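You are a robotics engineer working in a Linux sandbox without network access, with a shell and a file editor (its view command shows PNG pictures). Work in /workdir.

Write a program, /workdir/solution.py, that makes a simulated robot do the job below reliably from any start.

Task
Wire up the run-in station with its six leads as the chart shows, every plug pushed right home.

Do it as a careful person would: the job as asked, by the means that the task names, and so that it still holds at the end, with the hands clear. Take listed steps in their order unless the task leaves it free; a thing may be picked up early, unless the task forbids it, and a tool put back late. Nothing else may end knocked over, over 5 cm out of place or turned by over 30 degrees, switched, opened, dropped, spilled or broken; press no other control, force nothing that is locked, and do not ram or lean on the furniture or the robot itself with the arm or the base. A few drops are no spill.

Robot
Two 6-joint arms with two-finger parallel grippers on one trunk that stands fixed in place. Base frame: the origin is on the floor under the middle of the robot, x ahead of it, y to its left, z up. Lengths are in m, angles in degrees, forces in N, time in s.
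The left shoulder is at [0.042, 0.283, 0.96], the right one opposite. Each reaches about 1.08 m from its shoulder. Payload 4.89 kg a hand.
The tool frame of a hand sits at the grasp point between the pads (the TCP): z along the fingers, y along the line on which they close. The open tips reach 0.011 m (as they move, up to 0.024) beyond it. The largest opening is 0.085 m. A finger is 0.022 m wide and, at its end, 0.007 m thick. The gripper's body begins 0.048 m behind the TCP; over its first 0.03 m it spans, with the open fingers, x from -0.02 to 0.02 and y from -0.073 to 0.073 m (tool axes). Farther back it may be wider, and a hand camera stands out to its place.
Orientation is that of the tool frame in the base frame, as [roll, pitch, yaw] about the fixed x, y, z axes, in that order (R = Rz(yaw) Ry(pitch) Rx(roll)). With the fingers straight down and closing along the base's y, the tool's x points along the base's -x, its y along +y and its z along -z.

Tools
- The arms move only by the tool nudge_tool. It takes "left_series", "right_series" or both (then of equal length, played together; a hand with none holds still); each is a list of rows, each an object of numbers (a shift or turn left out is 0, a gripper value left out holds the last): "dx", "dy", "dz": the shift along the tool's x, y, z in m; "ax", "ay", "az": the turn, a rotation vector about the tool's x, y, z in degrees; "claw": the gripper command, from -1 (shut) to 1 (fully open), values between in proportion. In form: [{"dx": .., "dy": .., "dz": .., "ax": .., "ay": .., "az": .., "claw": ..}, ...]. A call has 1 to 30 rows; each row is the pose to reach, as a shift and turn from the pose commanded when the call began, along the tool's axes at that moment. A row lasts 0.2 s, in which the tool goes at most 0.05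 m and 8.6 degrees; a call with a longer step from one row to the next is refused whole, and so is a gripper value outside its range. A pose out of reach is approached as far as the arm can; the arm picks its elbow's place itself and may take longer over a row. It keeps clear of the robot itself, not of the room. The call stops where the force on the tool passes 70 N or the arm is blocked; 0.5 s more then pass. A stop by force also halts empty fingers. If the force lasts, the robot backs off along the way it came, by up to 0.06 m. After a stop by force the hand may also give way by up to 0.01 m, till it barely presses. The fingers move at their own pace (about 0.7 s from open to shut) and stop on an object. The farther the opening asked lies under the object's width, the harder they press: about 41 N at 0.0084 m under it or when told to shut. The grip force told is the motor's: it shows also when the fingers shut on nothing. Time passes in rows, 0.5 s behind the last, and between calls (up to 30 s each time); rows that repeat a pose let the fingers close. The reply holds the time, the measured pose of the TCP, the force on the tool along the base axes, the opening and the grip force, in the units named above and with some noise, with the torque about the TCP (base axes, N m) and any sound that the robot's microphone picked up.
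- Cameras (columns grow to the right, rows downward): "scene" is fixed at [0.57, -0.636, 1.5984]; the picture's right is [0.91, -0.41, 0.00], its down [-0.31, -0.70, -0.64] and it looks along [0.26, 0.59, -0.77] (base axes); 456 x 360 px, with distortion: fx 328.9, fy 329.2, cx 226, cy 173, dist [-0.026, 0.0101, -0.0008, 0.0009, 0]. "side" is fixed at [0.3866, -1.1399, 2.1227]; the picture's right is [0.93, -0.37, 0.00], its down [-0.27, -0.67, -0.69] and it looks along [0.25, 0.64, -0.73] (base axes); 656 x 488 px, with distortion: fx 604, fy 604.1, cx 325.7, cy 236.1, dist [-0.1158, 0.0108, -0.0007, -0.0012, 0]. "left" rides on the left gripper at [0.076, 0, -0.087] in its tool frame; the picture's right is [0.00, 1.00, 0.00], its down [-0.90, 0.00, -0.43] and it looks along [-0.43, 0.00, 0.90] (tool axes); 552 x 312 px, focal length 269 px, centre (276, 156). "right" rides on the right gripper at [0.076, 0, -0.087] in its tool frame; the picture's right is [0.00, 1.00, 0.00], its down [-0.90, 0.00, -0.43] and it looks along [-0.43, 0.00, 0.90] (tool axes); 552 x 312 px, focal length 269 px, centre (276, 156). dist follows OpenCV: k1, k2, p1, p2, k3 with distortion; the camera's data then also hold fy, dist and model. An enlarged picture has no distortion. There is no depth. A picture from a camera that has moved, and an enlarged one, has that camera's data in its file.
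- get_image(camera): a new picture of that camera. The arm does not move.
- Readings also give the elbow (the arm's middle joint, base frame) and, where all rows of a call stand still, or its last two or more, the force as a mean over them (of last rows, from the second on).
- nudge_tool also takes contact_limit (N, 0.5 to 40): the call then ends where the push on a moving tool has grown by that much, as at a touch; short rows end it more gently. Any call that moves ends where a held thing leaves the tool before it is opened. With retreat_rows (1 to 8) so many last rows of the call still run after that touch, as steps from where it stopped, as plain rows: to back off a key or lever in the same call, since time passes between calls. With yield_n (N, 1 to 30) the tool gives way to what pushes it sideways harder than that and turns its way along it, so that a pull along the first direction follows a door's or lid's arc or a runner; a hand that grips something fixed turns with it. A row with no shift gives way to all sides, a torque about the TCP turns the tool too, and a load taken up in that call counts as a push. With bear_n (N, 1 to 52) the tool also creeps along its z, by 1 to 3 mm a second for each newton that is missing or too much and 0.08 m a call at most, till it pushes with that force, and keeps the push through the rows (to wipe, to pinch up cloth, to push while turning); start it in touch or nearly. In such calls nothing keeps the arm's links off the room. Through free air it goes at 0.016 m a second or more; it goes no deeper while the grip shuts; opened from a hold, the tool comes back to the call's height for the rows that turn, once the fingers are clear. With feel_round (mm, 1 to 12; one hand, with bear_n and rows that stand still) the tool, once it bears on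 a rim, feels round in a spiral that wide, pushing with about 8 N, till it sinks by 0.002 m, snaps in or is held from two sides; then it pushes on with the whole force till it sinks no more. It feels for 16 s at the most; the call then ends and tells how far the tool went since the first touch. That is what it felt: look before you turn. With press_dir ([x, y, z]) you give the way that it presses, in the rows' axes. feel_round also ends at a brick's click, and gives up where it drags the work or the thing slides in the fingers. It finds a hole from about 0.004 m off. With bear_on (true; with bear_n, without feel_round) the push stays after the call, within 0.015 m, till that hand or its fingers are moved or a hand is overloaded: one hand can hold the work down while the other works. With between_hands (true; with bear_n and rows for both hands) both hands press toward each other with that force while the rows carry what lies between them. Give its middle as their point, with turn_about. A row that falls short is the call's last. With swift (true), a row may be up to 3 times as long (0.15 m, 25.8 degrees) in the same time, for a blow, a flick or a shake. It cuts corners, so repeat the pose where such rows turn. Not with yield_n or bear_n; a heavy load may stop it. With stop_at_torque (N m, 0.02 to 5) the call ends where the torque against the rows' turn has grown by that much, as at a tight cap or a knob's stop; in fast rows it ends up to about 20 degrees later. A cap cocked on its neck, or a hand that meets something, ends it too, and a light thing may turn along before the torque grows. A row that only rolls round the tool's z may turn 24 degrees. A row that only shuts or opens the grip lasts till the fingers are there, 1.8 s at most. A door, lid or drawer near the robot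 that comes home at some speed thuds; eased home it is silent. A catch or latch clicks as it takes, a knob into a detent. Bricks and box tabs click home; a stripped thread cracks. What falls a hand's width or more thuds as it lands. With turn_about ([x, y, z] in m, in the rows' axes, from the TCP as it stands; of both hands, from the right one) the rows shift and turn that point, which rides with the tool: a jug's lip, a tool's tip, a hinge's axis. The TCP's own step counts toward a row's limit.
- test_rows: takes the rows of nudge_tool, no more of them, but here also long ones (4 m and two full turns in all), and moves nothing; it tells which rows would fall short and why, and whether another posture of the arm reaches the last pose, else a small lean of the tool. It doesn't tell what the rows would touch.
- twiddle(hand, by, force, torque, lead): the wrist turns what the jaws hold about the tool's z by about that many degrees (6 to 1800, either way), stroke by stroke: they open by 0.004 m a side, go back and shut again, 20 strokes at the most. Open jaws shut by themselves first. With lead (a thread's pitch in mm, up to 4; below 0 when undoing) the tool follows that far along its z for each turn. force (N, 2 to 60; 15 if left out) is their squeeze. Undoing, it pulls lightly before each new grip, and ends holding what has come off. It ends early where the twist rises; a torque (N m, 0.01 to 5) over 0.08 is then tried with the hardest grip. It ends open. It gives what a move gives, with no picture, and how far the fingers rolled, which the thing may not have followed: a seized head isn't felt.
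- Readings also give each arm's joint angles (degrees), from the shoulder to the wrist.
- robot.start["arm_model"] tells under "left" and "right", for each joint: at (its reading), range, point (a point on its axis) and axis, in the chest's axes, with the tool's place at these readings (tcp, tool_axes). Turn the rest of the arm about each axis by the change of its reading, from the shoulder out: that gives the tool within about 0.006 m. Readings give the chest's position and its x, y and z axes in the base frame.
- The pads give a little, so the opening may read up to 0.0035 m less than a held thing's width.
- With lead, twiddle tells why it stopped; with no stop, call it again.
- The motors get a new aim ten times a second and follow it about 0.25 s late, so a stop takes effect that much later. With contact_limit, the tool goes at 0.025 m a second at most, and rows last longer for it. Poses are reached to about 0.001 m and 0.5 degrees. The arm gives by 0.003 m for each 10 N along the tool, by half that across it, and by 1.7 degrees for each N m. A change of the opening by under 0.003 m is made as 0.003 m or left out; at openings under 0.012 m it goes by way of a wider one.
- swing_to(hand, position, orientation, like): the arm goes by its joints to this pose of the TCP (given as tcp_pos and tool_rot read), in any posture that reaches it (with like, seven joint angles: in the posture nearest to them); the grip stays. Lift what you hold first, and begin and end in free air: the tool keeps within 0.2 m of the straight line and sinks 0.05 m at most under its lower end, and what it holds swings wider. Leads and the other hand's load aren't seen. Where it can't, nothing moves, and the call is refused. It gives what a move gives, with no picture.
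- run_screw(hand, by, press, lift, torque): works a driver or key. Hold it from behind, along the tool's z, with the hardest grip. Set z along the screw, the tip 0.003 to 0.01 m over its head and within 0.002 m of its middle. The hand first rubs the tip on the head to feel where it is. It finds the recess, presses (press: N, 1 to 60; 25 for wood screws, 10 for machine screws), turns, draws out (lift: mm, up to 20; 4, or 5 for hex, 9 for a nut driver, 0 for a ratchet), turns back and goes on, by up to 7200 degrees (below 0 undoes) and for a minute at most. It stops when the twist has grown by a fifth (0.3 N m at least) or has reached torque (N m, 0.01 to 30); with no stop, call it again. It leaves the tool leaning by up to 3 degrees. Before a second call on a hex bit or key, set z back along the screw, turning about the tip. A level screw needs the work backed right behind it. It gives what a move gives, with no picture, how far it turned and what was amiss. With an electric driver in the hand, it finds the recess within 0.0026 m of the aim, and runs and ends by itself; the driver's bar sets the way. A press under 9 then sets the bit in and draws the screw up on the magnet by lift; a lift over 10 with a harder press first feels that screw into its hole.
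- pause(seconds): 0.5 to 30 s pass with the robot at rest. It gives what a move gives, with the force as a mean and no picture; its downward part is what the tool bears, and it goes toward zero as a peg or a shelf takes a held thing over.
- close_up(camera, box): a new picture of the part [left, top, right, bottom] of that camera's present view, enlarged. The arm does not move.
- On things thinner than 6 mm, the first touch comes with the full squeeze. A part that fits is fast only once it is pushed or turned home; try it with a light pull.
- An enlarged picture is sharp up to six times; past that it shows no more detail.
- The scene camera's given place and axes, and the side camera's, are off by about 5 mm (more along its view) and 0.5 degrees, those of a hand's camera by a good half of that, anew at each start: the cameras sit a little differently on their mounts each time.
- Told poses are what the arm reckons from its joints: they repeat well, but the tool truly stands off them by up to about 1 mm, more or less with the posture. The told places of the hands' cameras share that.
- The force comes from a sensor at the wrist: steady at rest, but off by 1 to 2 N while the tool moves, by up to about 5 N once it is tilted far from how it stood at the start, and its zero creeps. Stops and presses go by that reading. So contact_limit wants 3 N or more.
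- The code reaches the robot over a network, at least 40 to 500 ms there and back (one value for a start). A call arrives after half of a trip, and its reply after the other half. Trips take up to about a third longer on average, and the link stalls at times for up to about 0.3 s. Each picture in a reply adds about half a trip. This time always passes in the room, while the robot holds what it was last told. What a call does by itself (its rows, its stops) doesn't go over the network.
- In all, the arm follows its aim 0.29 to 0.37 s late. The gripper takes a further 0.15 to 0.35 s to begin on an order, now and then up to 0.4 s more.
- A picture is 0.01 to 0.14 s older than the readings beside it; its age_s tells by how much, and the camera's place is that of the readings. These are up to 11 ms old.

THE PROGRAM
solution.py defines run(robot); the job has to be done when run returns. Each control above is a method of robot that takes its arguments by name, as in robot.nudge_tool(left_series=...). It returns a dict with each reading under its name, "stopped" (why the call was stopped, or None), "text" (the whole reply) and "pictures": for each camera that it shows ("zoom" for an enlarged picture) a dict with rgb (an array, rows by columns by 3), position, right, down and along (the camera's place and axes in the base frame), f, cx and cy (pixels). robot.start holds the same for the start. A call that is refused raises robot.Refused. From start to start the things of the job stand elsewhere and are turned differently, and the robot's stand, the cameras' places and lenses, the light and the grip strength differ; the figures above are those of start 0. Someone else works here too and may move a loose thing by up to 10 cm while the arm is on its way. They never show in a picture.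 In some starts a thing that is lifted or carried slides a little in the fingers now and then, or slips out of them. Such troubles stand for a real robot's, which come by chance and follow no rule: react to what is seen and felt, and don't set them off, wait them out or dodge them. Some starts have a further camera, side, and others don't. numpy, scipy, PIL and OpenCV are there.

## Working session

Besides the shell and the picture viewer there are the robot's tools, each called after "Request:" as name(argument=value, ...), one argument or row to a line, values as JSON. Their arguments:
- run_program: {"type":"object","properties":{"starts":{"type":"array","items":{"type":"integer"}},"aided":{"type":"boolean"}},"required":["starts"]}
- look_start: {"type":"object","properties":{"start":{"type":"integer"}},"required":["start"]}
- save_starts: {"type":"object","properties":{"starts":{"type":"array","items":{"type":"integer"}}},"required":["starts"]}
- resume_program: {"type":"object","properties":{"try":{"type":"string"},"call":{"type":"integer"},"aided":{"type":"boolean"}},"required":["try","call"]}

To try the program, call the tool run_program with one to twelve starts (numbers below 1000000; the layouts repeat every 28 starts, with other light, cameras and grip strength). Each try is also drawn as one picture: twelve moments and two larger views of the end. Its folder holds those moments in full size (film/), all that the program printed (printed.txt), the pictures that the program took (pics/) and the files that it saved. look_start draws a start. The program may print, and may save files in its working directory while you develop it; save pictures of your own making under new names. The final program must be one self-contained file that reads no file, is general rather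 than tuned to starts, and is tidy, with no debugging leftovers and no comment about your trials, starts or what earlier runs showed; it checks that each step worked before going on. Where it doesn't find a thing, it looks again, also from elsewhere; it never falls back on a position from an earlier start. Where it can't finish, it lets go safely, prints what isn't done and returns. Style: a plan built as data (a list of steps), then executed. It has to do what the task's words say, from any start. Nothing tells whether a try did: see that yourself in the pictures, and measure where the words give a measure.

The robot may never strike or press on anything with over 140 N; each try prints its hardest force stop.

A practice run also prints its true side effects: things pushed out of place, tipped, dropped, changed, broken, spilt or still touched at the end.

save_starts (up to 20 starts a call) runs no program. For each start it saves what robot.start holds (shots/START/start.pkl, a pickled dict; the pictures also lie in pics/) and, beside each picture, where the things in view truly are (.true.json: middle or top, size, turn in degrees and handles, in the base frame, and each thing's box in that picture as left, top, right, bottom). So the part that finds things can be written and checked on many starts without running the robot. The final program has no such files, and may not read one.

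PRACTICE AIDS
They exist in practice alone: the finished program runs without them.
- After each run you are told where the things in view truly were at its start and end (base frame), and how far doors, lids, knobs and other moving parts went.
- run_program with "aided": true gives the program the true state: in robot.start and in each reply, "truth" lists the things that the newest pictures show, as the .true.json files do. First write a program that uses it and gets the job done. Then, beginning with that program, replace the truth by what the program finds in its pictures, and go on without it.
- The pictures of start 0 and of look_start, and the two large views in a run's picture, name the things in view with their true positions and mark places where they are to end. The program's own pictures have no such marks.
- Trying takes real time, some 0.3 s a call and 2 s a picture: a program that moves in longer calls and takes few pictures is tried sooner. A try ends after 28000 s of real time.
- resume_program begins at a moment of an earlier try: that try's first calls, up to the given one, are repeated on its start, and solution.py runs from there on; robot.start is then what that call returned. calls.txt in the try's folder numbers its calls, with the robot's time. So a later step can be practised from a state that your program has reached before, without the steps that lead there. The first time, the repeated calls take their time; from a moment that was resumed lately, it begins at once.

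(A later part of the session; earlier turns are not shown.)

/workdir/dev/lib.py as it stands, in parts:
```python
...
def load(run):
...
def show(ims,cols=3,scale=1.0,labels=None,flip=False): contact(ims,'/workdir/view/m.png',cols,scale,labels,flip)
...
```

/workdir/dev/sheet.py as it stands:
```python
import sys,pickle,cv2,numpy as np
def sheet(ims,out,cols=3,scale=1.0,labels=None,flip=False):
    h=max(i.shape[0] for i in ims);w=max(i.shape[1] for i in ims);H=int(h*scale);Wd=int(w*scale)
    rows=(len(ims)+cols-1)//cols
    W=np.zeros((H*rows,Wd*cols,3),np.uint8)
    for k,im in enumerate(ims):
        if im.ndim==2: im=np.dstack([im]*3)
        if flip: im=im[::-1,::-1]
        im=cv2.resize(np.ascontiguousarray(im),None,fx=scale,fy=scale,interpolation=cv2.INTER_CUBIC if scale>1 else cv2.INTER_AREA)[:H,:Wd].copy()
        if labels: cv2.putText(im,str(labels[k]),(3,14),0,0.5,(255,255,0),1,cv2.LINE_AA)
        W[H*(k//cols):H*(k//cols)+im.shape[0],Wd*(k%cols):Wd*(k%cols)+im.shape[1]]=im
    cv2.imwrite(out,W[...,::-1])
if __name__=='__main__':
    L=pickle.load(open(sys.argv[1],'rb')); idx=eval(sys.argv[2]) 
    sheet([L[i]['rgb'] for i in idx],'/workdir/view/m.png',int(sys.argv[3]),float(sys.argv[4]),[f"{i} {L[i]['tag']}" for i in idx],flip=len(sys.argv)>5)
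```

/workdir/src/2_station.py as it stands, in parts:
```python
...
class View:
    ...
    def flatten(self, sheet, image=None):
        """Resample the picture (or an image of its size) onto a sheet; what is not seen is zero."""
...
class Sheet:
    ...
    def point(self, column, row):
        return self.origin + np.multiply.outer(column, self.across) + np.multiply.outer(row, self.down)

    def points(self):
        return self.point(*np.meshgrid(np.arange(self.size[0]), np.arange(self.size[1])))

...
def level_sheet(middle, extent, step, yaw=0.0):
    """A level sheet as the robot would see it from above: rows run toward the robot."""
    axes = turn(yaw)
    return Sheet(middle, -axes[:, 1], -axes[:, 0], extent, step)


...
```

```bash
cd /workdir && cat src/1_model.py src/2_station.py
```

```text
"""Wire up the run-in station: six leads, twelve plugs, each pushed right home.

All work is planned in the station's frame: the origin lies on the table under
the middle of the driver's front, x points into the units, y to the left, z up.
A plug's frame lies in the middle of its body, with x toward its tip.
Lengths are in m, angles in degrees, forces in N.
"""
from collections import namedtuple
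from functools import lru_cache
from itertools import product

import cv2
import numpy as np
from scipy.optimize import least_squares
from scipy.spatial.transform import Rotation

MM = 0.001

# ---------------------------------------------------------------- the station

Unit = namedtuple("Unit", "y width depth colour")
Shape = namedtuple("Shape", "length width height tip tip_width tip_height round")
Socket = namedtuple("Socket", "name lead y pale")

UNITS = {
    "POWER UNIT": Unit(0.385, 0.086, 0.130, (50, 50, 52)),
    "READER": Unit(0.285, 0.074, 0.100, (190, 192, 195)),
    "DOCK A": Unit(0.183, 0.090, 0.180, (80, 90, 105)),
    "DRIVER": Unit(0.0, 0.236, 0.090, (85, 95, 110)),
    "DOCK B": Unit(-0.183, 0.090, 0.180, (80, 90, 105)),
    "LAMP": Unit(-0.280, 0.064, 0.070, (45, 45, 48)),
    "NETWORK": Unit(-0.372, 0.080, 0.070, (215, 210, 195)),
}
# The wiring chart, in the order of the driver's sockets: socket, lead, unit.
CHART = [
    ("POWER", "black", "POWER UNIT"),
    ("SCAN", "white", "READER"),
    ("OUT 1", "blue", "DOCK B"),
    ("OUT 2", "red", "DOCK A"),
    ("LAMP", "green", "LAMP"),
    ("NET", "yellow", "NETWORK"),
]
SHAPES = {
    "black": Shape(0.030, 0.0115, 0.0115, 0.009, 0.0055, 0.0055, True),
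    "white": Shape(0.027, 0.016, 0.009, 0.009, 0.012, 0.0045, False),
    "blue": Shape(0.027, 0.021, 0.011, 0.009, 0.014, 0.0045, False),
    "red": Shape(0.027, 0.021, 0.011, 0.009, 0.014, 0.0045, False),
    "green": Shape(0.028, 0.0105, 0.0105, 0.014, 0.0035, 0.0035, True),
    "yellow": Shape(0.025, 0.014, 0.012, 0.013, 0.0117, 0.008, False),
}
TABLE_HEIGHT = 0.74
UNIT_HEIGHT = 0.066
SOCKET_HEIGHT = 0.034
SOCKET_PITCH = 0.038
RELIEF = 0.010          # the cone between a plug's body and its cable
CABLE = 0.004

DRIVER_SOCKETS = [Socket("DRIVER " + name, lead, (2.5 - i) * SOCKET_PITCH, False)
                  for i, (name, lead, _) in enumerate(CHART)]
UNIT_SOCKETS = [Socket(unit, lead, UNITS[unit].y, min(UNITS[unit].colour) > 128)
                for _, lead, unit in CHART]
SOCKETS = DRIVER_SOCKETS + UNIT_SOCKETS


class Setback(Exception):
    """A step did not work out; the robot looks again and plans anew."""


# ------------------------------------------------------------------- geometry

def frame(position=(0, 0, 0), rotation=None):
    pose = np.eye(4)
    pose[:3, 3] = position
    if rotation is not None:
        pose[:3, :3] = rotation
    return pose


def turn(yaw=0.0, pitch=0.0, roll=0.0):
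    return Rotation.from_euler("xyz", [roll, pitch, yaw], degrees=True).as_matrix()


def angles(pose):
    """Yaw, pitch and roll of a pose."""
    return Rotation.from_matrix(pose[:3, :3]).as_euler("xyz", degrees=True)[::-1]


def inverse(pose):
    return frame(-pose[:3, :3].T @ pose[:3, 3], pose[:3, :3].T)


def transform(pose, points):
    return np.asarray(points, float) @ pose[:3, :3].T + pose[:3, 3]


def shifted(pose, shift):
    return frame(shift) @ pose


def twist(vector):
    """The pose for a shift and a rotation vector in degrees."""
    return frame(vector[:3], Rotation.from_rotvec(vector[3:], degrees=True).as_matrix())


def between(start, goal):
    """Shift and rotation vector that lead from start to goal, in start's axes."""
    step = inverse(start) @ goal
    return np.r_[step[:3, 3], Rotation.from_matrix(step[:3, :3]).as_rotvec(degrees=True)]


def course(start, goal, stride, swing):
    """Evenly spaced poses after start, up to goal."""
    step = between(start, goal)
    count = max(1, int(np.ceil(max(np.linalg.norm(step[:3]) / stride, np.linalg.norm(step[3:]) / swing))))
    return [start @ twist(step * (i + 1) / count) for i in range(count)]


def fingers_down(yaw=0.0, tilt=0.0, lean=0.0):
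    """A tool facing along yaw, tilted back toward its camera and leaning to the right."""
    return turn(yaw) @ turn(roll=lean) @ turn(pitch=180 - tilt)


def ramp(value, low, high):
    return np.clip((value - low) / (high - low), 0, 1)


def mouth(socket):
    return np.array([0, socket.y, SOCKET_HEIGHT])


def seated(socket):
    """The pose of a plug that is home in this socket."""
    return frame(mouth(socket) - [SHAPES[socket.lead].length / 2, 0, 0])


def prism(front, back, width, height, is_round, taper=1.0):
    """Corner points of a box, cylinder or cone along x."""
    if is_round:
        around = np.linspace(0, 2 * np.pi, 20, endpoint=False)
        ring = np.c_[np.cos(around), np.sin(around)]
    else:
        ring = np.array(list(product((-1, 1), repeat=2)))
    ring = ring * [width / 2, height / 2]
    return np.vstack([np.c_[np.full(len(ring), x), ring * scale] for x, scale in ((front, 1), (back, taper))])


@lru_cache(None)
def plug_parts(lead):
    """Body, relief and tip of a plug, as convex point sets in its frame."""
    shape = SHAPES[lead]
    half = shape.length / 2
    return (prism(half, -half, shape.width, shape.height, shape.round),
            prism(-half, -half - RELIEF, 0.0075, 0.0075, True, 0.7),
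            prism(half + shape.tip, half, shape.tip_width, shape.tip_height, shape.round))


# -------------------------------------------------------------- the hand's body

CAMERA = frame([0.076, 0, -0.087], turn(pitch=-25.55) @ turn(yaw=90))
FOCAL = 269.0
PICTURE = np.array([552, 312])
FULL_GAP = 0.085
PAD_WIDTH = 0.022
PAD_THICKNESS = 0.0065


def fingertip(gap):
    """How far the fingertips stand out beyond the TCP at an opening."""
    return np.sqrt(0.055 ** 2 - (gap / 2 - 0.0075) ** 2) - 0.031


@lru_cache(64)
def hand_surface(gap):
    """Points on the outside of the gripper and its camera, in the tool frame."""
    tip, half = fingertip(gap) / MM, gap / 2 / MM
    elbow_z, elbow_y = -62 - half * 2 / 3, 61 + half * 0.4
    knuckle = half + 28
    link = np.interp(-40, [elbow_z, tip - 46], [elbow_y, knuckle])
    # Tapered blocks in mm: z from and to, x from and to, half width at either z.
    blocks = [(tip, tip - 38, -11, 11, half + 6.5, half + 6.5),
              (tip - 6.5, tip - 39, -7.5, 7.5, half + 12.5, half + 12.5),
              (tip - 37, tip - 46, -13.5, 13.5, half + 13, knuckle),
              (tip - 46, -40, -13.5, 13.5, knuckle, link),
              (-40, elbow_z, -17.5, 17.5, link, elbow_y),
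              (elbow_z, -100, -20, 20, elbow_y, 50),
              (-100, -200, -38, 38, 20, 20),
              (-100, -200, -25, 25, 38, 38),
              (-83, -120, -57, -33, 15, 15),
              (-83, -120, 30, 92, 25, 25)]
    points = []
    for z0, z1, x0, x1, y0, y1 in blocks:
        grid = np.stack(np.meshgrid(*(np.linspace(0, 1, int(size / 7) + 2)
                                      for size in (x1 - x0, 2 * max(y0, y1), z0 - z1))), -1).reshape(-1, 3)
        a, b, c = grid[(np.abs(grid - 0.5) > 0.499).any(1)].T
        points.append(np.c_[x0 + a * (x1 - x0), (2 * b - 1) * (y0 + c * (y1 - y0)), z0 + c * (z1 - z0)])
    return np.vstack(points) * MM


def obstacles(plugged):
    """Boxes (low corner, high corner) for the units, the chart behind them and the plugs that are in."""
    boxes = [((0, u.y - u.width / 2, 0), (u.depth, u.y + u.width / 2, UNIT_HEIGHT)) for u in UNITS.values()]
    boxes += [((0.012, y - 0.043, 0), (0.18, y + 0.043, 0.080)) for y in (UNITS["DOCK A"].y, UNITS["DOCK B"].y)]
    boxes.append(((0.017, UNITS["LAMP"].y - 0.019, 0), (0.058, UNITS["LAMP"].y + 0.019, 0.160)))
    boxes.append(((0.15, -0.7, 0), (0.6, 0.7, 0.30)))
    for socket in plugged:
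        shape = SHAPES[socket.lead]
        size = np.array([shape.length, shape.width / 2, shape.height / 2])
        boxes.append((mouth(socket) - size, mouth(socket) + size * [0, 1, 1]))
        boxes.append((mouth(socket) - [shape.length + 0.02, 0.003, 0.005], mouth(socket) + [0, 0.003, 0.003]))
    return np.array(boxes, float)


def clearance(pose, gap, boxes, most=0.03):
    """The least distance between the hand and the boxes (below zero where they overlap)."""
    points = transform(pose, hand_surface(round(float(gap), 3)))
    least = most
    near = ((boxes[:, 0] < points.max(0) + most) & (boxes[:, 1] > points.min(0) - most)).all(1)
    for low, high in boxes[near]:
        out = np.maximum(low - points, points - high)
        least = min(least, (np.linalg.norm(np.maximum(out, 0), axis=1) + np.minimum(out.max(1), 0)).min())
    return least


def lowest(pose, gap):
    """The height of the hand's lowest point."""
    return (hand_surface(round(float(gap), 3)) @ pose[2, :3]).min() + pose[2, 3]


def spare_reach(side, pose):
    """How much farther an arm could stretch with its tool at this pose of the base frame."""
    sign = 1 if side == "left" else -1
    axis = pose[:3, 2]
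    wrist = pose[:3, 3] - 0.2421 * axis - [0.06, 0.42 * sign, 0.96]
    radius = np.hypot(*wrist[:2])
    if radius < 0.25:
        return -1.0
    bearing = np.arctan2(wrist[1], wrist[0]) + sign * np.arcsin(0.1333 / radius)
    normal = np.array([-np.sin(bearing), np.cos(bearing), 0])
    link = np.cross(normal, axis)
    link /= -np.linalg.norm(link)
    if abs(np.degrees(np.arctan2(link @ pose[:3, 1], -link @ pose[:3, 0]))) > 168:
        return -1.0
    return 0.817 - np.linalg.norm(wrist + sign * 0.1333 * normal - 0.0997 * link)


# -------------------------------------------------------------------- pictures

class View:
    """A picture with the pose of its camera (axes: right, down, along)."""

    def __init__(self, picture):
        self.rgb = np.ascontiguousarray(picture["rgb"], np.uint8)
        self.focal = picture["f"]
        self.centre = np.array([picture["cx"], picture["cy"]]) - 0.5
        axes = np.array([picture["right"], picture["down"], picture["along"]]).T
        self.told = frame(picture["position"], Rotation.from_matrix(axes).as_matrix())
        self.pose = self.told
        self.tool = self.gap = self.tone = self.maps = None

    def project(self, points):
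        local = transform(inverse(self.pose), points)
        return self.centre + self.focal * local[..., :2] / np.maximum(local[..., 2:], MM)

    def shows(self, point, margin=0):
        pixel = self.project(point)
        return bool(np.all(pixel > margin) and np.all(pixel < np.array(self.rgb.shape[1::-1]) - margin))

    def flatten(self, sheet, image=None):
        """Resample the picture (or an image of its size) onto a sheet; what is not seen is zero."""
        rotation, position = self.pose[:3, :3], self.pose[:3, 3]
        lens = np.array([[self.focal, 0, self.centre[0]], [0, self.focal, self.centre[1]], [0, 0, 1]])
        warp = lens @ rotation.T @ np.c_[sheet.across, sheet.down, sheet.origin - position]
        return cv2.warpPerspective(self.rgb if image is None else image, warp, sheet.size,
                                   flags=cv2.INTER_LINEAR | cv2.WARP_INVERSE_MAP)


class Sheet:
    """A grid of pixels on a plane in space, about a middle point."""

    def __init__(self, middle, across, down, extent, step):
        self.step = step
        self.size = tuple(2 * int(round(side / 2 / step)) + 1 for side in extent)
        self.across, self.down = np.multiply(across, step), np.multiply(down, step)
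        self.origin = np.asarray(middle) - self.across * (self.size[0] // 2) - self.down * (self.size[1] // 2)

    def point(self, column, row):
        return self.origin + np.multiply.outer(column, self.across) + np.multiply.outer(row, self.down)

    def points(self):
        return self.point(*np.meshgrid(np.arange(self.size[0]), np.arange(self.size[1])))

    def pixel(self, points):
        return (np.asarray(points) - self.origin) @ np.c_[self.across, self.down] / self.step ** 2


def level_sheet(middle, extent, step, yaw=0.0):
    """A level sheet as the robot would see it from above: rows run toward the robot."""
    axes = turn(yaw)
    return Sheet(middle, -axes[:, 1], -axes[:, 0], extent, step)


def fill(image, pixels, value):
    """Paint the convex hull of some pixel positions."""
    hull = cv2.convexHull(np.int32(np.round(np.clip(pixels, -20000, 20000) * 16)))
    cv2.fillConvexPoly(image, hull, value, cv2.LINE_8, 4)


def blur(image, sigma):
    return cv2.GaussianBlur(image, (0, 0), sigma)


def best_match(image, template):
    """Score and place (column, row) of the template's middle where it fits the image best."""
    scores = cv2.matchTemplate(image, template, cv2.TM_CCOEFF_NORMED)
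    row, column = np.unravel_index(scores.argmax(), scores.shape)
    place = np.array([column, row], float) + (np.array(template.shape[1::-1]) - 1) / 2
    if not (0 < row < scores.shape[0] - 1 and 0 < column < scores.shape[1] - 1):
        return 0.0, place
    for axis, (a, b, c) in enumerate((scores[row, column - 1:column + 2], scores[row - 1:row + 2, column])):
        place[axis] += 0.5 * (a - c) / min(a - 2 * b + c, -1e-9)
    return float(scores[row, column]), place


# ------------------------------------------------ the station and its sockets

def station_picture(sheet, camera):
    """How the row of units looks from a camera's place, flattened at the height of their tops."""
    image = np.full(sheet.size[::-1] + (3,), (185, 158, 122), np.uint8)

    def top(y, width, near, far):
        return np.array(list(product((near, far), (y - width / 2, y + width / 2), (UNIT_HEIGHT,))))

    for unit in UNITS.values():
        foot = camera + (top(unit.y, unit.width, 0, unit.depth) * [1, 1, 0] - camera) * (1 - UNIT_HEIGHT / camera[2])
        outline = np.vstack([foot, top(unit.y, unit.width, 0, unit.depth)])
        fill(image, sheet.pixel(outline), tuple(0.7 * c for c in unit.colour))
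    for unit in UNITS.values():
        fill(image, sheet.pixel(top(unit.y, unit.width, 0, unit.depth)), unit.colour)
    fill(image, sheet.pixel(top(UNITS["READER"].y, 0.056, 0.037, 0.092)), (105, 45, 45))
    for dock in ("DOCK A", "DOCK B"):
        fill(image, sheet.pixel(top(UNITS[dock].y, 0.074, 0.018, 0.178)), (25, 25, 30))
    return image


def tones(image):
    """Brightness and warmth of an image, with the unseen parts made neutral."""
    logs = np.log(image.astype(np.float32) + 20)
    both = np.dstack([logs.mean(-1), 2 * (logs[..., 0] - logs[..., 2])])
    seen = cv2.erode(image.max(-1), np.ones((3, 3))) > 0
    if seen.any():
        both[~seen] = both[seen].mean(0)
    return blur(both, 1)


def find_station(view, bearing):
    """Score and rough pose of the station in a picture from high above (base frame)."""
    def search(middle, extent, step, yaws, camera):
        model = level_sheet([0.06, 0, UNIT_HEIGHT], (0.92, 0.24), step)
        template = tones(station_picture(model, camera))
        results = []
        for yaw in yaws:
            sheet = level_sheet(middle, extent, step, yaw)
            score, place = best_match(tones(view.flatten(sheet)), template)
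            results.append((score, frame(sheet.point(*place), turn(yaw)) @ frame([-0.06, 0, -UNIT_HEIGHT])))
        return max(results, key=lambda result: result[0])

    ahead = turn(bearing) @ [0.85, 0, TABLE_HEIGHT + UNIT_HEIGHT]
    _, pose = search(ahead, (1.9, 0.9), 0.006, bearing + np.arange(-36, 37, 3), np.array([-0.27, 0, 0.6]))
    return search(transform(pose, [0.06, 0, UNIT_HEIGHT]), (1.0, 0.32), 0.002,
                  angles(pose)[0] + np.arange(-3, 3.1, 0.5), transform(inverse(pose), view.pose[:3, 3]))


@lru_cache(None)
def socket_template(socket, step):
    """A socket shows as a dark plate in a thin metal rim."""
    shape = SHAPES[socket.lead]
    half = np.array([shape.tip_width, shape.tip_height]) / 2 + 0.00085
    sheet = Sheet(np.zeros(3), [1, 0, 0], [0, 1, 0], 2 * half + 0.004, step)
    offsets = np.abs(sheet.points()[..., :2])
    out = np.linalg.norm(offsets, axis=-1) - half[0] if shape.round else (offsets - half).max(-1)
    shades = [0.15, 0.65, 0.65, 1] if socket.pale else [0.15, 1, 1, 0.35]
    return blur(np.interp(out / MM, [-0.4, -0.2, 0.2, 0.4], shades).astype(np.float32), 0.25 * MM / step)


def find_socket(view, socket, span):
    """Where a socket shows on the plane of the fronts, within span of its place; else None."""
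    step = 0.2 * MM
    template = socket_template(socket, step)
    sheet = Sheet(mouth(socket), [0, -1, 0], [0, 0, -1], np.array(template.shape[::-1]) * step + 2 * span, step)
    score, place = best_match(view.flatten(sheet).mean(-1, dtype=np.float32), template)
    point = sheet.point(*place)
    return point if score > 0.68 and view.shows(point, 10) else None


def find_pads(view):
    """The upper ends of the open pads' grey sides: (place in the tool frame, pixel) for each one found."""
    step = 0.25 * MM
    template = np.zeros((72, 38), np.float32)
    template[16:, 8:30] = 1
    marks = []
    for sign in (-1, 1):
        mark = np.array([PAD_WIDTH / 2, sign * 0.0467, -0.0215])
        sheet = Sheet(mark, [0, 1, 0], [0, 0, 1], (0.034, 0.050), step)
        score, place = best_match(view.flatten(sheet).mean(-1, dtype=np.float32), blur(template, 1.5))
        if score > 0.7:
            marks.append((mark, view.project(sheet.point(*place))))
    return marks


def adjust(station, sightings, pads):
    """Fit the station's pose and the camera's error on its mount to sightings (view, point, pixel).

    Returns both, and how far each sighting of a socket is left off.
    """
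    def solution(x):
        return station @ twist(np.r_[x[:3], 0, 0, x[3]]), twist(x[4:])

    def miss(view, local, pixel):
        return local[:2] - (pixel - view.centre) / view.focal * local[2]

    def misses(x):
        pose, mount = solution(x)
        return np.array([miss(view, transform(inverse(view.told @ mount) @ pose, point), pixel)
                         for view, point, pixel in sightings]
                        + [miss(view, transform(inverse(CAMERA @ mount), point), pixel)
                           for view, point, pixel in pads])

    def residuals(x):
        return np.r_[misses(x).ravel() / 0.0003, x / [0.03, 0.03, 0.01, 3, 0.003, 0.003, 0.007, 0.3, 0.3, 0.3]]

    x = least_squares(residuals, np.zeros(10), loss="soft_l1", x_scale=np.repeat([MM, 0.1, MM, 0.1], [3, 1, 3, 3])).x
    return (*solution(x), np.linalg.norm(misses(x)[:len(sightings)], axis=1))
```

```bash
cd /workdir && cat src/3_plugs.py src/4_hands.py src/5_setup.py
```

```text
# ----------------------------------------------------------- leads and plugs

Plug = namedtuple("Plug", "lead pose")
PLAIN = ("black", "white")      # leads whose colour is also that of metal, lettering or the units


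def log_colours(view):
    """Brightness, red over green and green over blue, on a log scale."""
    logs = np.log(blur(view.rgb.astype(np.float32), 0.6) + 8)
    return np.dstack([logs.mean(-1), logs[..., 0] - logs[..., 1], logs[..., 1] - logs[..., 2]])


def painted(view, solids, grow=0):
    """Which pixels of a view show any of these convex point sets."""
    mask = np.zeros(view.rgb.shape[:2], np.uint8)
    for points in solids:
        if transform(inverse(view.pose), points)[:, 2].min() > 0.01:
            fill(mask, view.project(points), 1)
    return cv2.dilate(mask, np.ones((2 * grow + 1,) * 2, np.uint8)) > 0


def corners(low, high):
    return np.array(list(product(*zip(low, high))), float)


def finger_mask(view):
    tip, half = fingertip(view.gap), view.gap / 2
    blocks = [((-0.011, half, tip - 0.038), (0.011, half + 0.007, tip)),
              ((-0.008, half, tip - 0.050), (0.008, half + 0.013, tip - 0.006)),
              ((-0.018, 0, -0.07), (0.018, half + 0.032, tip - 0.038))]
    return painted(view, [transform(view.tool, corners(*block) * [1, sign, 1])
                          for block in blocks for sign in (-1, 1)], 2)


def unit_mask(view):
    return painted(view, [corners(*box) for box in obstacles(())[:-1]], 1)


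def table_mask(view):
    """Pixels that look down on the strip of table in front of the units."""
    rows, columns = np.indices(view.rgb.shape[:2])
    rays = np.dstack([columns - view.centre[0], rows - view.centre[1], np.full(rows.shape, view.focal)])
    rays = rays @ view.pose[:3, :3].T
    x = view.pose[0, 3] - rays[..., 0] * view.pose[2, 3] / np.minimum(rays[..., 2], -1)
    return (x > -0.25) & (x < -0.005) & ~finger_mask(view)


def table_tone(view):
    """The table's colour in this view, or None if too little of it shows."""
    mask = table_mask(view)
    return np.median(log_colours(view)[mask], 0) if mask.mean() > 0.2 else None


def lead_maps(view):
    """For each lead, how well every pixel fits its colour (0 to 1), judged against the table's."""
    if view.maps is None:
        light, red, yellow = np.moveaxis(log_colours(view) - view.tone, -1, 0).astype(np.float32)
        bare = (table_mask(view) & (np.abs(red) < 0.06) & (np.abs(yellow) < 0.09)).astype(np.float32)
        around = [cv2.resize(blur(cv2.resize(image, None, fx=1 / 6, fy=1 / 6, interpolation=cv2.INTER_AREA), 5),
                             bare.shape[::-1]) for image in (light * bare, bare)]
        overall = np.median(light[bare > 0]) if bare.mean() > 0.02 else 0
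        light = light - (around[0] + 0.03 * overall) / (around[1] + 0.03)
        maps = {"red": ramp(red, 0.22, 0.55),
                "green": ramp(0.7 * yellow - red, 0.28, 0.7) * ramp(-red, 0.12, 0.28),
                "blue": ramp(-yellow, 0.35, 0.6) * ramp(-red, 0.15, 0.3),
                "yellow": ramp(yellow, 0.28, 0.7) * ramp(red, -0.3, -0.15)}
        plain = 1 - ramp(np.max(list(maps.values()), 0), 0, 0.3)
        grey = -0.45 * red - 0.9 * yellow
        maps["white"] = plain * ramp(grey, 0.06, 0.15) * ramp(light, -0.3, -0.1)
        maps["black"] = plain * ramp(grey, 0.02, 0.12) * ramp(-light, 0.25, 0.55)
        view.maps = maps
    return view.maps


def sample(image, pixels):
    pixels = np.clip(np.rint(pixels).astype(int), 0, np.array(image.shape[1::-1]) - 1)
    return image[pixels[..., 1], pixels[..., 0]]


def plug_likeness(image, sheet, places, heading, lead):
    """How much a lead's colour map looks like a plug of that heading at each of some places."""
    shape = SHAPES[lead]
    half, side = shape.length / 2, shape.width / 2
    nose = half + (shape.tip if lead in PLAIN else 0)

    def zone(back, front, inner, outer):
        grid = np.stack(np.meshgrid(np.linspace(back, front, 6), (-1, 1), np.linspace(inner, outer, 3), indexing="ij"))
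        points = np.stack([grid[0], grid[1] * grid[2], 0 * grid[0]], -1) @ turn(heading).T
        return sample(image, places[:, None, None, None] + sheet.pixel(sheet.origin + points))

    body = zone(2 * MM - half, half - 2 * MM, 0.55 * side, side - 1.3 * MM).min(2).mean((1, 2))
    cable = zone(-half - 0.022, -half - 3 * MM, 0, 2 * MM).max((2, 3)).mean(1)
    flanks = zone(-half, half, side + 3 * MM, side + 5 * MM).mean((1, 2, 3))
    shoulders = zone(-half - 0.014, -half - 4 * MM, 5 * MM, 7 * MM).mean((1, 2, 3))
    ahead = zone(nose + 4 * MM, nose + 0.014, 1.5 * MM, 7.5 * MM).max((2, 3)).mean(1)
    return body * (0.6 + 0.4 * cable) - 0.5 * flanks - 0.4 * shoulders - 0.4 * ahead


def spot_plugs(view, lead, support, middle, extent, hidden):
    """Plugs of one colour that lie at the height of a support: (score, Plug), best first."""
    sheet = level_sheet([*middle[:2], support + 0.6 * SHAPES[lead].height], np.add(extent, 0.09), MM)
    image = view.flatten(sheet, np.where(hidden, 0, lead_maps(view)[lead]).astype(np.float32))
    places = np.argwhere(cv2.blur(image, (8, 8))[45:-45, 45:-45] > 0.66)[:, ::-1] + 45
    places = places[places.sum(1) % 2 == 0]
    if not len(places):
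        return []
    places = places[np.linspace(0, len(places) - 1, min(len(places), 1500)).astype(int)]
    headings = np.arange(-180, 180, 7.5)
    scores = np.array([plug_likeness(image, sheet, places, heading, lead) for heading in headings])
    best, found = scores.max(0), []
    while best.max() > 0.25 and len(found) < 4:
        index = best.argmax()
        pose = frame(sheet.point(*places[index]), turn(headings[scores[:, index].argmax()]))
        pose[2, 3] = support + SHAPES[lead].height / 2
        found.append((float(best[index]), Plug(lead, pose)))
        best[np.linalg.norm(places - places[index], axis=1) < 24] = 0
    return found


def outside(outline, pixels):
    """How far pixels lie outside the convex hull of an outline (below zero inside)."""
    hull = outline[cv2.convexHull(outline.astype(np.float32), returnPoints=False)[:, 0]]
    edges = np.roll(hull, -1, 0) - hull
    normals = edges[:, ::-1] * [1, -1] / (np.linalg.norm(edges, axis=1, keepdims=True) + 1e-9)
    return (pixels @ normals.T - (hull * normals).sum(1)).max(1)


class Outline:
    """Compares the outline of a plug's body and relief with the pixels of its colour in one view."""

    ROUNDING = 0.8 * MM

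    def __init__(self, view, plug, softness, held):
        self.view, self.softness = view, softness
        body, relief, tip = plug_parts(plug.lead)
        self.parts = [part * (1 - self.ROUNDING / np.abs(part).max(0)) for part in (body, relief)]
        self.parts[1][:, 0] = relief[:, 0]
        self.scale = view.focal / transform(inverse(view.pose), plug.pose[:3, 3])[2]
        maps, plain = lead_maps(view), plug.lead in PLAIN
        weight = 1 - np.max([image for lead, image in maps.items() if lead != plug.lead], 0)
        weight[finger_mask(view)] = held and plug.lead != "black"
        if plug.pose[2, 3] > UNIT_HEIGHT and not held:
            weight[unit_mask(view)] = 1
        elif plain or not held:
            weight[unit_mask(view)] = 0
        from_behind = transform(inverse(plug.pose), view.pose[:3, 3])[0] < 0
        weight[painted(view, [transform(plug.pose, tip)], int(self.scale * MM))] = from_behind and not plain
        stride = max(1, int(self.scale * softness / 2))
        pixels = np.argwhere(np.ones(weight.shape, bool)[::stride, ::stride])[:, ::-1] * stride
        pixels = pixels[np.linalg.norm(pixels - view.project(plug.pose[:3, 3]), axis=1) < 0.032 * self.scale]
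        self.pixels = pixels[np.abs(self.distance(plug.pose, pixels)) < 2.5 * softness]
        self.weight = sample(weight, self.pixels) * stride / self.scale / MM / np.sqrt(softness / MM)
        sigma = 0.45 * softness * self.scale
        seen = blur(maps[plug.lead] * weight, sigma) / (blur(weight, sigma) + 1e-3)
        self.seen = sample(seen, self.pixels)

    def distance(self, pose, pixels):
        gaps = [outside(self.view.project(transform(pose, part)), pixels) for part in self.parts]
        return np.minimum(*gaps) / self.scale - self.ROUNDING

    def residuals(self, pose):
        return self.weight * (0.5 - 0.5 * np.tanh(1.7 * self.distance(pose, self.pixels) / self.softness) - self.seen)


def fit_plug(views, plug, doubt, held=False):
    """Refine a plug's pose by its outline in some views.

    doubt gives how far off each of its six coordinates may be. Returns the plug and the misfit (0 to 1).
    """
    x, doubt = np.zeros(6), np.asarray(doubt, float)
    for softness in (2.5 * MM, 1.2 * MM, 0.6 * MM):
        outlines = [Outline(view, plug._replace(pose=plug.pose @ twist(x * doubt)), softness, held) for view in views]

        def residuals(x):
            pose = plug.pose @ twist(x * doubt)
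            return np.concatenate([outline.residuals(pose) for outline in outlines] + [0.25 * x])

        result = least_squares(residuals, x, ftol=1e-3, max_nfev=10)
        x = result.x
    weight = sum(outline.weight @ outline.weight for outline in outlines)
    misfit = np.sqrt((result.fun[:-6] @ result.fun[:-6] + 10) / (weight + 10))
    return plug._replace(pose=plug.pose @ twist(x * doubt)), float(misfit)


# ------------------------------------------------------------------- the robot

def aimed_at(point, yaw, tilt, elevation, distance):
    """The tool pose from which the hand's camera sees a point from this far and this high."""
    rotation = fingers_down(yaw, tilt)
    eye = np.asarray(point) - distance * turn(yaw, elevation)[:, 0]
    return frame(eye - rotation @ CAMERA[:3, 3], rotation)


class Hand:
    """One arm with its gripper and camera. Its poses and forces are in the station's frame."""

    def __init__(self, cell, side):
        self.cell, self.side = cell, side
        self.sign = 1 if side == "left" else -1
        self.station = np.eye(4)
        self.mount = np.eye(4)
        self.parked = False

    def reading(self, name):
        return self.cell.reply[f"{self.side}_{name}"]

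    @property
    def pose(self):
        return inverse(self.station) @ frame(self.reading("tcp_pos"), turn(*self.reading("tool_rot")[::-1]))

    @property
    def force(self):
        return np.array(self.reading("ft_force")) @ self.station[:3, :3]

    @property
    def gap(self):
        return self.reading("finger_gap")

    def spare(self, pose):
        return spare_reach(self.side, self.station @ pose)

    def nudge(self, poses, gap=None, **options):
        """Run through poses, one a row. Returns why the robot stopped early, if it did."""
        self.parked = False
        for first in range(0, len(poses), 30):
            start = self.pose if first == 0 else poses[first - 1]
            rows = [dict(zip(("dx", "dy", "dz", "ax", "ay", "az"), between(start, pose).tolist()))
                    for pose in poses[first:first + 30]]
            if gap is not None:
                for row in rows:
                    row["claw"] = float(np.clip(2 * gap / FULL_GAP - 1, -1, 1))
            stopped = self.cell.call("nudge_tool", **{self.side + "_series": rows}, **options)["stopped"]
            if stopped:
                return stopped
        return None

    def move(self, *goals, stride=0.045, settle=1, **options):
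        poses = [self.pose]
        for goal in goals:
            poses += course(poses[-1], goal, stride, 8)
        return self.nudge(poses[1:] + poses[-1:] * settle, **options)

    def shift(self, shift, **options):
        return self.move(shifted(self.pose, shift), **options)

    def set_gap(self, gap):
        self.nudge([self.pose] * 4, gap=gap)

    def route(self, goal, gap):
        """Waypoints of a way to goal that keeps clear of the station and above the leads."""
        start, boxes = self.pose, obstacles(self.cell.plugged)
        margin = min(0.012, clearance(start, gap, boxes), clearance(goal, gap, boxes)) - 2 * MM
        floor = min(0.06, lowest(start, gap), lowest(goal, gap)) - 6 * MM
        spare = min(0.005, self.spare(start), self.spare(goal)) - 2 * MM

        def raised(pose, height, back):
            return shifted(pose, [min(0, back - pose[0, 3]), 0, max(0, height - pose[2, 3])])

        routes = [[goal]]
        for height, back in ((0.10, 1), (0.10, -0.10), (0.16, 1), (0.24, 1), (0.16, -0.12), (0.28, -0.18)):
            routes.append([raised(start, height, 1), raised(start, height, back),
                           raised(goal, height, back), raised(goal, height, 1), goal])
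        for route in routes[1:]:
            middle = frame((route[1][:3, 3] + route[2][:3, 3]) / 2, fingers_down(0, 10))
            routes.append(route[:2] + [middle] + route[2:])
        for route in routes:
            legs = [(a, b) for a, b in zip([start] + route, route) if not np.allclose(a, b)]
            poses = [pose for a, b in legs for pose in course(a, b, 0.015, 6)]
            if (all(self.spare(pose) > spare and lowest(pose, gap) > floor for pose in poses)
                    and all(clearance(pose, gap, boxes, 0.012) > margin for pose in poses)):
                return [b for _, b in legs] or [goal]
        raise Setback(f"no free way for the {self.side} hand")

    def travel(self, goal, gap=None, **options):
        self.cell.make_room(self)
        stopped = self.move(*self.route(goal, max(self.gap, gap or 0)), gap=gap, **options)
        left = between(self.pose, goal)
        if stopped or np.linalg.norm(left[:3]) > 0.012 or np.linalg.norm(left[3:]) > 4:
            raise Setback(f"the {self.side} hand did not arrive ({stopped})")

    def park(self):
        if not self.parked:
            rest = inverse(self.station) @ frame([0.48, 0.5 * self.sign, 1.14], fingers_down())
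            self.move(*(self.route(rest, self.gap) if self.cell.located else [rest]), settle=0)
            self.parked = True

    def picture(self, point=None, zoom=1.0):
        """A picture from the hand's camera, enlarged about a point if one is given."""
        if point is None:
            view = View(self.cell.call("get_image", camera=self.side)["pictures"][self.side])
        else:
            local = transform(inverse(self.pose @ CAMERA @ self.mount), point)
            half = PICTURE / 2 / zoom
            middle = np.clip(PICTURE / 2 + FOCAL * local[:2] / local[2], half, PICTURE - half)
            box = np.clip(np.r_[middle - half, middle + half], 0, np.tile(PICTURE, 2))
            view = View(self.cell.call("close_up", camera=self.side, box=box.tolist())["pictures"]["zoom"])
        view.pose = inverse(self.station) @ view.told @ self.mount
        view.tool, view.gap = inverse(self.station) @ view.told @ inverse(CAMERA), self.gap
        return view


class Cell:
    """The robot and what it knows of the job."""

    def __init__(self, robot):
        self.robot = robot
        self.reply = dict(robot.start)
        self.sounds = []
        self.both = [Hand(self, "left"), Hand(self, "right")]
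        self.hands = []
        self.located = False
        self.plugged = set()

    def call(self, tool, **arguments):
        try:
            reply = getattr(self.robot, tool)(**arguments)
        except self.robot.Refused as refusal:
            raise Setback(f"{tool} was refused: {refusal}") from refusal
        self.reply.update(reply)
        self.sounds += [line for line in reply["text"].splitlines() if line.startswith("heard")]
        return reply

    def make_room(self, hand):
        for other in self.both:
            if other is not hand:
                other.park()

    def look(self, point, stances, zoom):
        """Picture a point from the first stance (yaw, tilt, elevation, distance) that a hand can take."""
        boxes = obstacles(self.plugged)
        for stance in stances:
            pose = aimed_at(point, *stance)
            able = [hand for hand in self.hands if hand.spare(pose) > 0.01]
            if able and clearance(pose, FULL_GAP, boxes) > 0.015:
                hand = min(able, key=lambda hand: (hand.parked, -hand.spare(pose)))
                hand.travel(pose, gap=FULL_GAP)
                return hand.picture(point, zoom)
        return None


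# ------------------------------------------------------------- getting set up

# From where to look for the station: hand, place of the TCP (base frame), bearing.
LOOKOUTS = [(0, (0.64, 0.12), 0), (1, (0.64, -0.12), 0), (1, (0.45, -0.42), -45), (0, (0.45, 0.42), 45),
            (1, (0.50, -0.15), -15), (0, (0.50, 0.15), 15), (1, (0.15, -0.75), -85), (0, (0.15, 0.75), 85)]
# Views of the sockets for the left hand (mirrored for the right): y, yaw, tilt, elevation, distance.
SOCKET_VIEWS = [(0, 0, 35, 35, 0.25), (0, -25, 35, 35, 0.26), (0, 15, 20, 50, 0.24),
                (0.15, 0, 15, 40, 0.22), (0.31, 0, 35, 35, 0.27), (-0.28, -25, 35, 35, 0.27)]


def calibrate(hand):
    """Fit the station's pose, as this arm reckons it, to the sockets. Returns whether that worked."""
    views, pads = [], []
    for y, yaw, *stance in SOCKET_VIEWS:
        point = [0, y * hand.sign, SOCKET_HEIGHT]
        pose = aimed_at(point, yaw * hand.sign, *stance)
        if hand.spare(pose) < 0.01:
            continue
        hand.travel(pose, gap=FULL_GAP)
        views.append(hand.picture(point, 2))
        if len(pads) < 2:
            own = hand.picture(transform(pose, [0.011, 0, -0.012]), 1.35)
            own.pose = CAMERA
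            pads = [(own, point, pixel) for point, pixel in find_pads(own)]
        for span in (0.017, 0.005):
            sightings = []
            for view in views:
                view.pose = inverse(hand.station) @ view.told @ hand.mount
                found = [(socket, find_socket(view, socket, span)) for socket in SOCKETS if view.shows(mouth(socket))]
                sightings += [(view, mouth(socket), view.project(at)) for socket, at in found if at is not None]
            if len(sightings) < 3:
                return False
            hand.station, hand.mount, misses = adjust(hand.station, sightings, pads)
    return len(views) >= 3 and np.sum(misses < MM) >= 10


def locate_station(cell):
    """Find the station from high above, then by its sockets with every hand that reaches it."""
    for index, place, bearing in LOOKOUTS:
        scout = cell.both[index]
        cell.make_room(scout)
        cell.located = False
        for hand in cell.both:
            hand.station = np.eye(4)
        scout.move(frame([*place, 1.26], fingers_down(bearing, 7)), gap=FULL_GAP)
        score, station = find_station(scout.picture(), bearing)
        if score < 0.55:
            continue
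        cell.located = True
        for hand in sorted(cell.both, key=lambda hand: hand is not scout):
            hand.station = station
        for hand in sorted(cell.both, key=lambda hand: hand is not scout):
            hand.station = station
            if calibrate(hand):
                cell.hands.append(hand)
                station = hand.station
        if cell.hands:
            return
    raise Setback("the station was not found")
```

```bash
cd /workdir && cat dev/hook.py dev/collect.py dev/lib.py dev/t3.py
```

```text
# ---- development logging (not part of the final program)
import pickle as _pickle, sys as _sys, time as _time
_LOG = open('views.pkl', 'wb')
_picture = Hand.picture
def _logged(self, point=None, zoom=1.0):
    view = _picture(self, point, zoom)
    f = _sys._getframe(1); names = []
    while f is not None and len(names) < 3: names.append(f.f_code.co_name); f = f.f_back
    truth = [dict(t, pose=inverse(self.station) @ frame(t['centre'], turn(t['yaw'] + 90))) for t in self.cell.reply.get('truth') or [] if 'plug' in t['name']]
    d = dict(view.__dict__, rgb=cv2.imencode('.png', view.rgb)[1], tag='<'.join(names), side=self.side, truth=truth, point=point,
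             station=self.station, mount=self.mount, clock=self.cell.reply['clock'], plugged=[s.name for s in self.cell.plugged], call=_N[0])
    _pickle.dump(d, _LOG); _LOG.flush(); view.index = _N[1]; _N[1] += 1
    return view
Hand.picture = _logged
_N = [0, 0]
_call = Cell.call
_CALLS = open('moves.txt', 'w')
def _counted(self, tool, **a):
    r = _call(self, tool, **a); _N[0] += 1
    if tool not in ('close_up', 'get_image'):
        h = self.both[int('right_series' in a)]; p = h.pose
        f = _sys._getframe(1); names = []
        while f is not None and len(names) < 2:
            if f.f_code.co_name not in ('nudge', 'move', 'shift'): names.append(f.f_code.co_name)
            f = f.f_back
        extra = [l[:90] for l in r['text'].split('\n') if not l.startswith(('left', 'right', 'chest', 'clock'))]
        print(_N[0], r['clock'], h.side[0], '<'.join(names), np.round(p[:3, 3] * 1e3, 1), np.round(angles(p @ inverse(frame(rotation=fingers_down()))), 1), 'F', np.round(h.force, 1), 'g', round(h.gap * 1e3, 1), h.reading('gripper_force'), *extra, file=_CALLS, flush=True)
    return r
Cell.call = _counted
np.set_printoptions(precision=1, suppress=True, linewidth=200)
_NOTES = open('notes.txt', 'w')
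def note(*a): print(_N[0], f'v{_N[1]}', *a, file=_NOTES, flush=True)
def run(robot):
    t0=_time.time(); cell=Cell(robot)
    locate_station(cell)
    for h in cell.hands: note(h.side, h.station[:3,3]*1e3, angles(h.station)[0].round(2), between(np.eye(4),h.mount)*[1e3,1e3,1e3,10,10,10])
    T=[]
    for y in (-0.34,0,0.34):
        cell.look([-0.12,y,0],[(0,-8,82,0.43),(0,0,75,0.42),(0,10,65,0.42)],1.4)
        for t in cell.reply['truth']:
            if 'plug' in t['name'] and all(np.linalg.norm(np.subtract(t['centre'],o))>0.004 for o in T): T.append(t['centre'])
    T=sorted((transform(inverse(cell.hands[0].station),c) for c in T),key=lambda c:-c[0])
    for c in sorted(T[:4]+T[-2:],key=lambda c:-c[1]):
        for s in (1,-1):
            cell.look(c,[(s*y,t,e,d) for d in (0.24,0.29) for y,t,e in ((55,0,68),(40,10,62),(20,15,58))],2)
    print('real',round(_time.time()-t0),'cpu',round(_time.process_time()))
import glob,pickle,sys,time,os
sys.path.insert(0,'/workdir/dev')
from sheet import sheet as contact
for _f in sorted(glob.glob('/workdir/src/*.py')): exec(compile(open(_f).read(),_f,'exec'))
np.set_printoptions(precision=1,suppress=True,linewidth=200)
def load(run):
    d=run if run.startswith('/') else sorted(glob.glob(f'/workdir/runs/{run}*'))[-1]
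    out=[]
    with open(d+'/views.pkl','rb') as f:
        while True:
            try: x=pickle.load(f)
            except Exception: break
            v=View.__new__(View); v.maps=v.tone=None; v.__dict__.update(x); v.rgb=cv2.imdecode(x['rgb'],1); v.index=len(out); out.append(v)
    return out
def show(ims,cols=3,scale=1.0,labels=None,flip=False): contact(ims,'/workdir/view/m.png',cols,scale,labels,flip)
def showv(V,cols=3,scale=1.0): show([v.rgb for v in V],cols,scale,[f"{v.index} c{v.call} {v.tag.split('<')[0]}" for v in V],True)
def body_pose(t):
    c=t['name'].split()[0]; sh=SHAPES[c]
    return c, t['pose']@frame([-(sh.tip-RELIEF)/2,0,0])
def draw(v,plug,col=(255,0,255),im=None,k=1):
    im=cv2.resize(v.rgb,None,fx=k,fy=k,interpolation=cv2.INTER_CUBIC) if im is None else im
    for part in plug_parts(plug.lead):
        h=cv2.convexHull(np.int32(((v.project(transform(plug.pose,part))+.5)*k-.5)*16)); cv2.polylines(im,[h],True,col,1,cv2.LINE_AA,4)
    return im
def crop(v,plug,size=.035,out=200,extra=()):
    c=v.project(plug.pose[:3,3]); r=size*v.focal/transform(inverse(v.pose),plug.pose[:3,3])[2]; k=out/2/r
    w=View.__new__(View); w.__dict__.update(v.__dict__); w.focal=v.focal*k; w.centre=(v.centre-c)*k+out/2
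    w.rgb=cv2.warpAffine(v.rgb,np.array([[k,0,out/2-k*c[0]],[0,k,out/2-k*c[1]]]),(out,out),flags=cv2.INTER_CUBIC)
    im=draw(w,plug)
    for p in extra: draw(w,p,(0,255,255),im)
    return im
PAL=dict(black=(90,90,90),white=(255,255,255),red=(255,0,0),blue=(0,80,255),green=(0,220,0),yellow=(255,220,0))
def classes(v): return np.clip(sum(m[...,None]*np.array(PAL[c]) for c,m in lead_maps(v).items()),0,255).astype(np.uint8)
if __name__=='__main__':
    V=load(sys.argv[1]); showv([V[i] for i in eval(sys.argv[2]) if i<len(V)],int(sys.argv[3]),float(sys.argv[4]))
from lib import *
good=[];bad=[];t0=time.time();n=0
for d in sorted(glob.glob('/workdir/runs/01[34]_*')):
    V=load(d); T=[v for v in V if v.tag.startswith('look')][:3]
    TR=[body_pose(t) for v in V for t in v.truth if v.tag.startswith('look')]
    for v in T:
        v.tone=table_tone(v); hid=unit_mask(v)|finger_mask(v); n+=1
        for c in SHAPES:
            F=spot_plugs(v,c,0,[-.11,v.point[1]],(.44,.3),hid)
            for sc,p in F:
                e=min([np.linalg.norm(P[:2,3]-p.pose[:2,3])+.0002*abs((angles(P)[0]-angles(p.pose)[0]+180)%360-180) for k,P in TR if k==c] or [1])
                if e<.008 or (c=="yellow" and sc>.6): good.append((sc,e,c,crop(v,p)))
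                else: bad.append((sc,e,c,crop(v,p),d[-2:]))
            for t in v.truth:
                k,P=body_pose(t)
                if k==c and abs(P[1,3]-v.point[1])<.2 and P[2,3]<.05 and not any(np.linalg.norm(P[:2,3]-p.pose[:2,3])<.008 for _,p in F): print('missed',d[-2:],c,P[:3,3]*1e3); bad.append((2,0,c,crop(v,Plug(c,P)),d[-2:]))
print((time.time()-t0)/n,len(good),len(bad),np.percentile([g[0] for g in good],[0,2,10,50])*100)
good.sort(key=lambda g:g[0]);bad.sort(key=lambda g:-g[0])
A=good[:16]+bad[:32]
show([a[3] for a in A],8,1,[f"{a[0]:.2f} {a[2]} {a[4] if len(a)>4 else 'ok'}" for a in A],True)
```

```bash
cd /workdir && cat dev/sheet.py && cat > dev/ortho.py <<'E'
from lib import *
ims=[];labs=[]
for d in sorted(glob.glob('/workdir/runs/01[34]_*'))[int(sys.argv[1]):int(sys.argv[2])]:
    V=load(d); T=[v for v in V if v.tag.startswith('look')][:3]
    s=level_sheet([-.10,0,.005],(1.16,.36),.0012); P=s.points()
    im=np.zeros(s.size[::-1]+(3,),np.uint8); best=np.full(s.size[::-1],9.)
    for v in T:
        f=v.flatten(s); dd=np.abs(P[...,1]-v.point[1]); m=(f.max(-1)>0)&(dd<best); im[m]=f[m]; best[m]=dd[m]
    ims.append(im); labs.append(d[-2:])
show(ims,2,1,labs,True)
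E
cd dev && python ortho.py 0 8
```

```text
import sys,pickle,cv2,numpy as np
def sheet(ims,out,cols=3,scale=1.0,labels=None,flip=False):
    h=max(i.shape[0] for i in ims);w=max(i.shape[1] for i in ims);H=int(h*scale);Wd=int(w*scale)
    rows=(len(ims)+cols-1)//cols
    W=np.zeros((H*rows,Wd*cols,3),np.uint8)
    for k,im in enumerate(ims):
        if im.ndim==2: im=np.dstack([im]*3)
        if flip: im=im[::-1,::-1]
        im=cv2.resize(np.ascontiguousarray(im),None,fx=scale,fy=scale,interpolation=cv2.INTER_CUBIC if scale>1 else cv2.INTER_AREA)[:H,:Wd].copy()
        if labels: cv2.putText(im,str(labels[k]),(3,14),0,0.5,(255,255,0),1,cv2.LINE_AA)
        W[H*(k//cols):H*(k//cols)+im.shape[0],Wd*(k%cols):Wd*(k%cols)+im.shape[1]]=im
    cv2.imwrite(out,W[...,::-1])
if __name__=='__main__':
    L=pickle.load(open(sys.argv[1],'rb')); idx=eval(sys.argv[2]) 
    sheet([L[i]['rgb'] for i in idx],'/workdir/view/m.png',int(sys.argv[3]),float(sys.argv[4]),[f"{i} {L[i]['tag']}" for i in idx],flip=len(sys.argv)>5)
```

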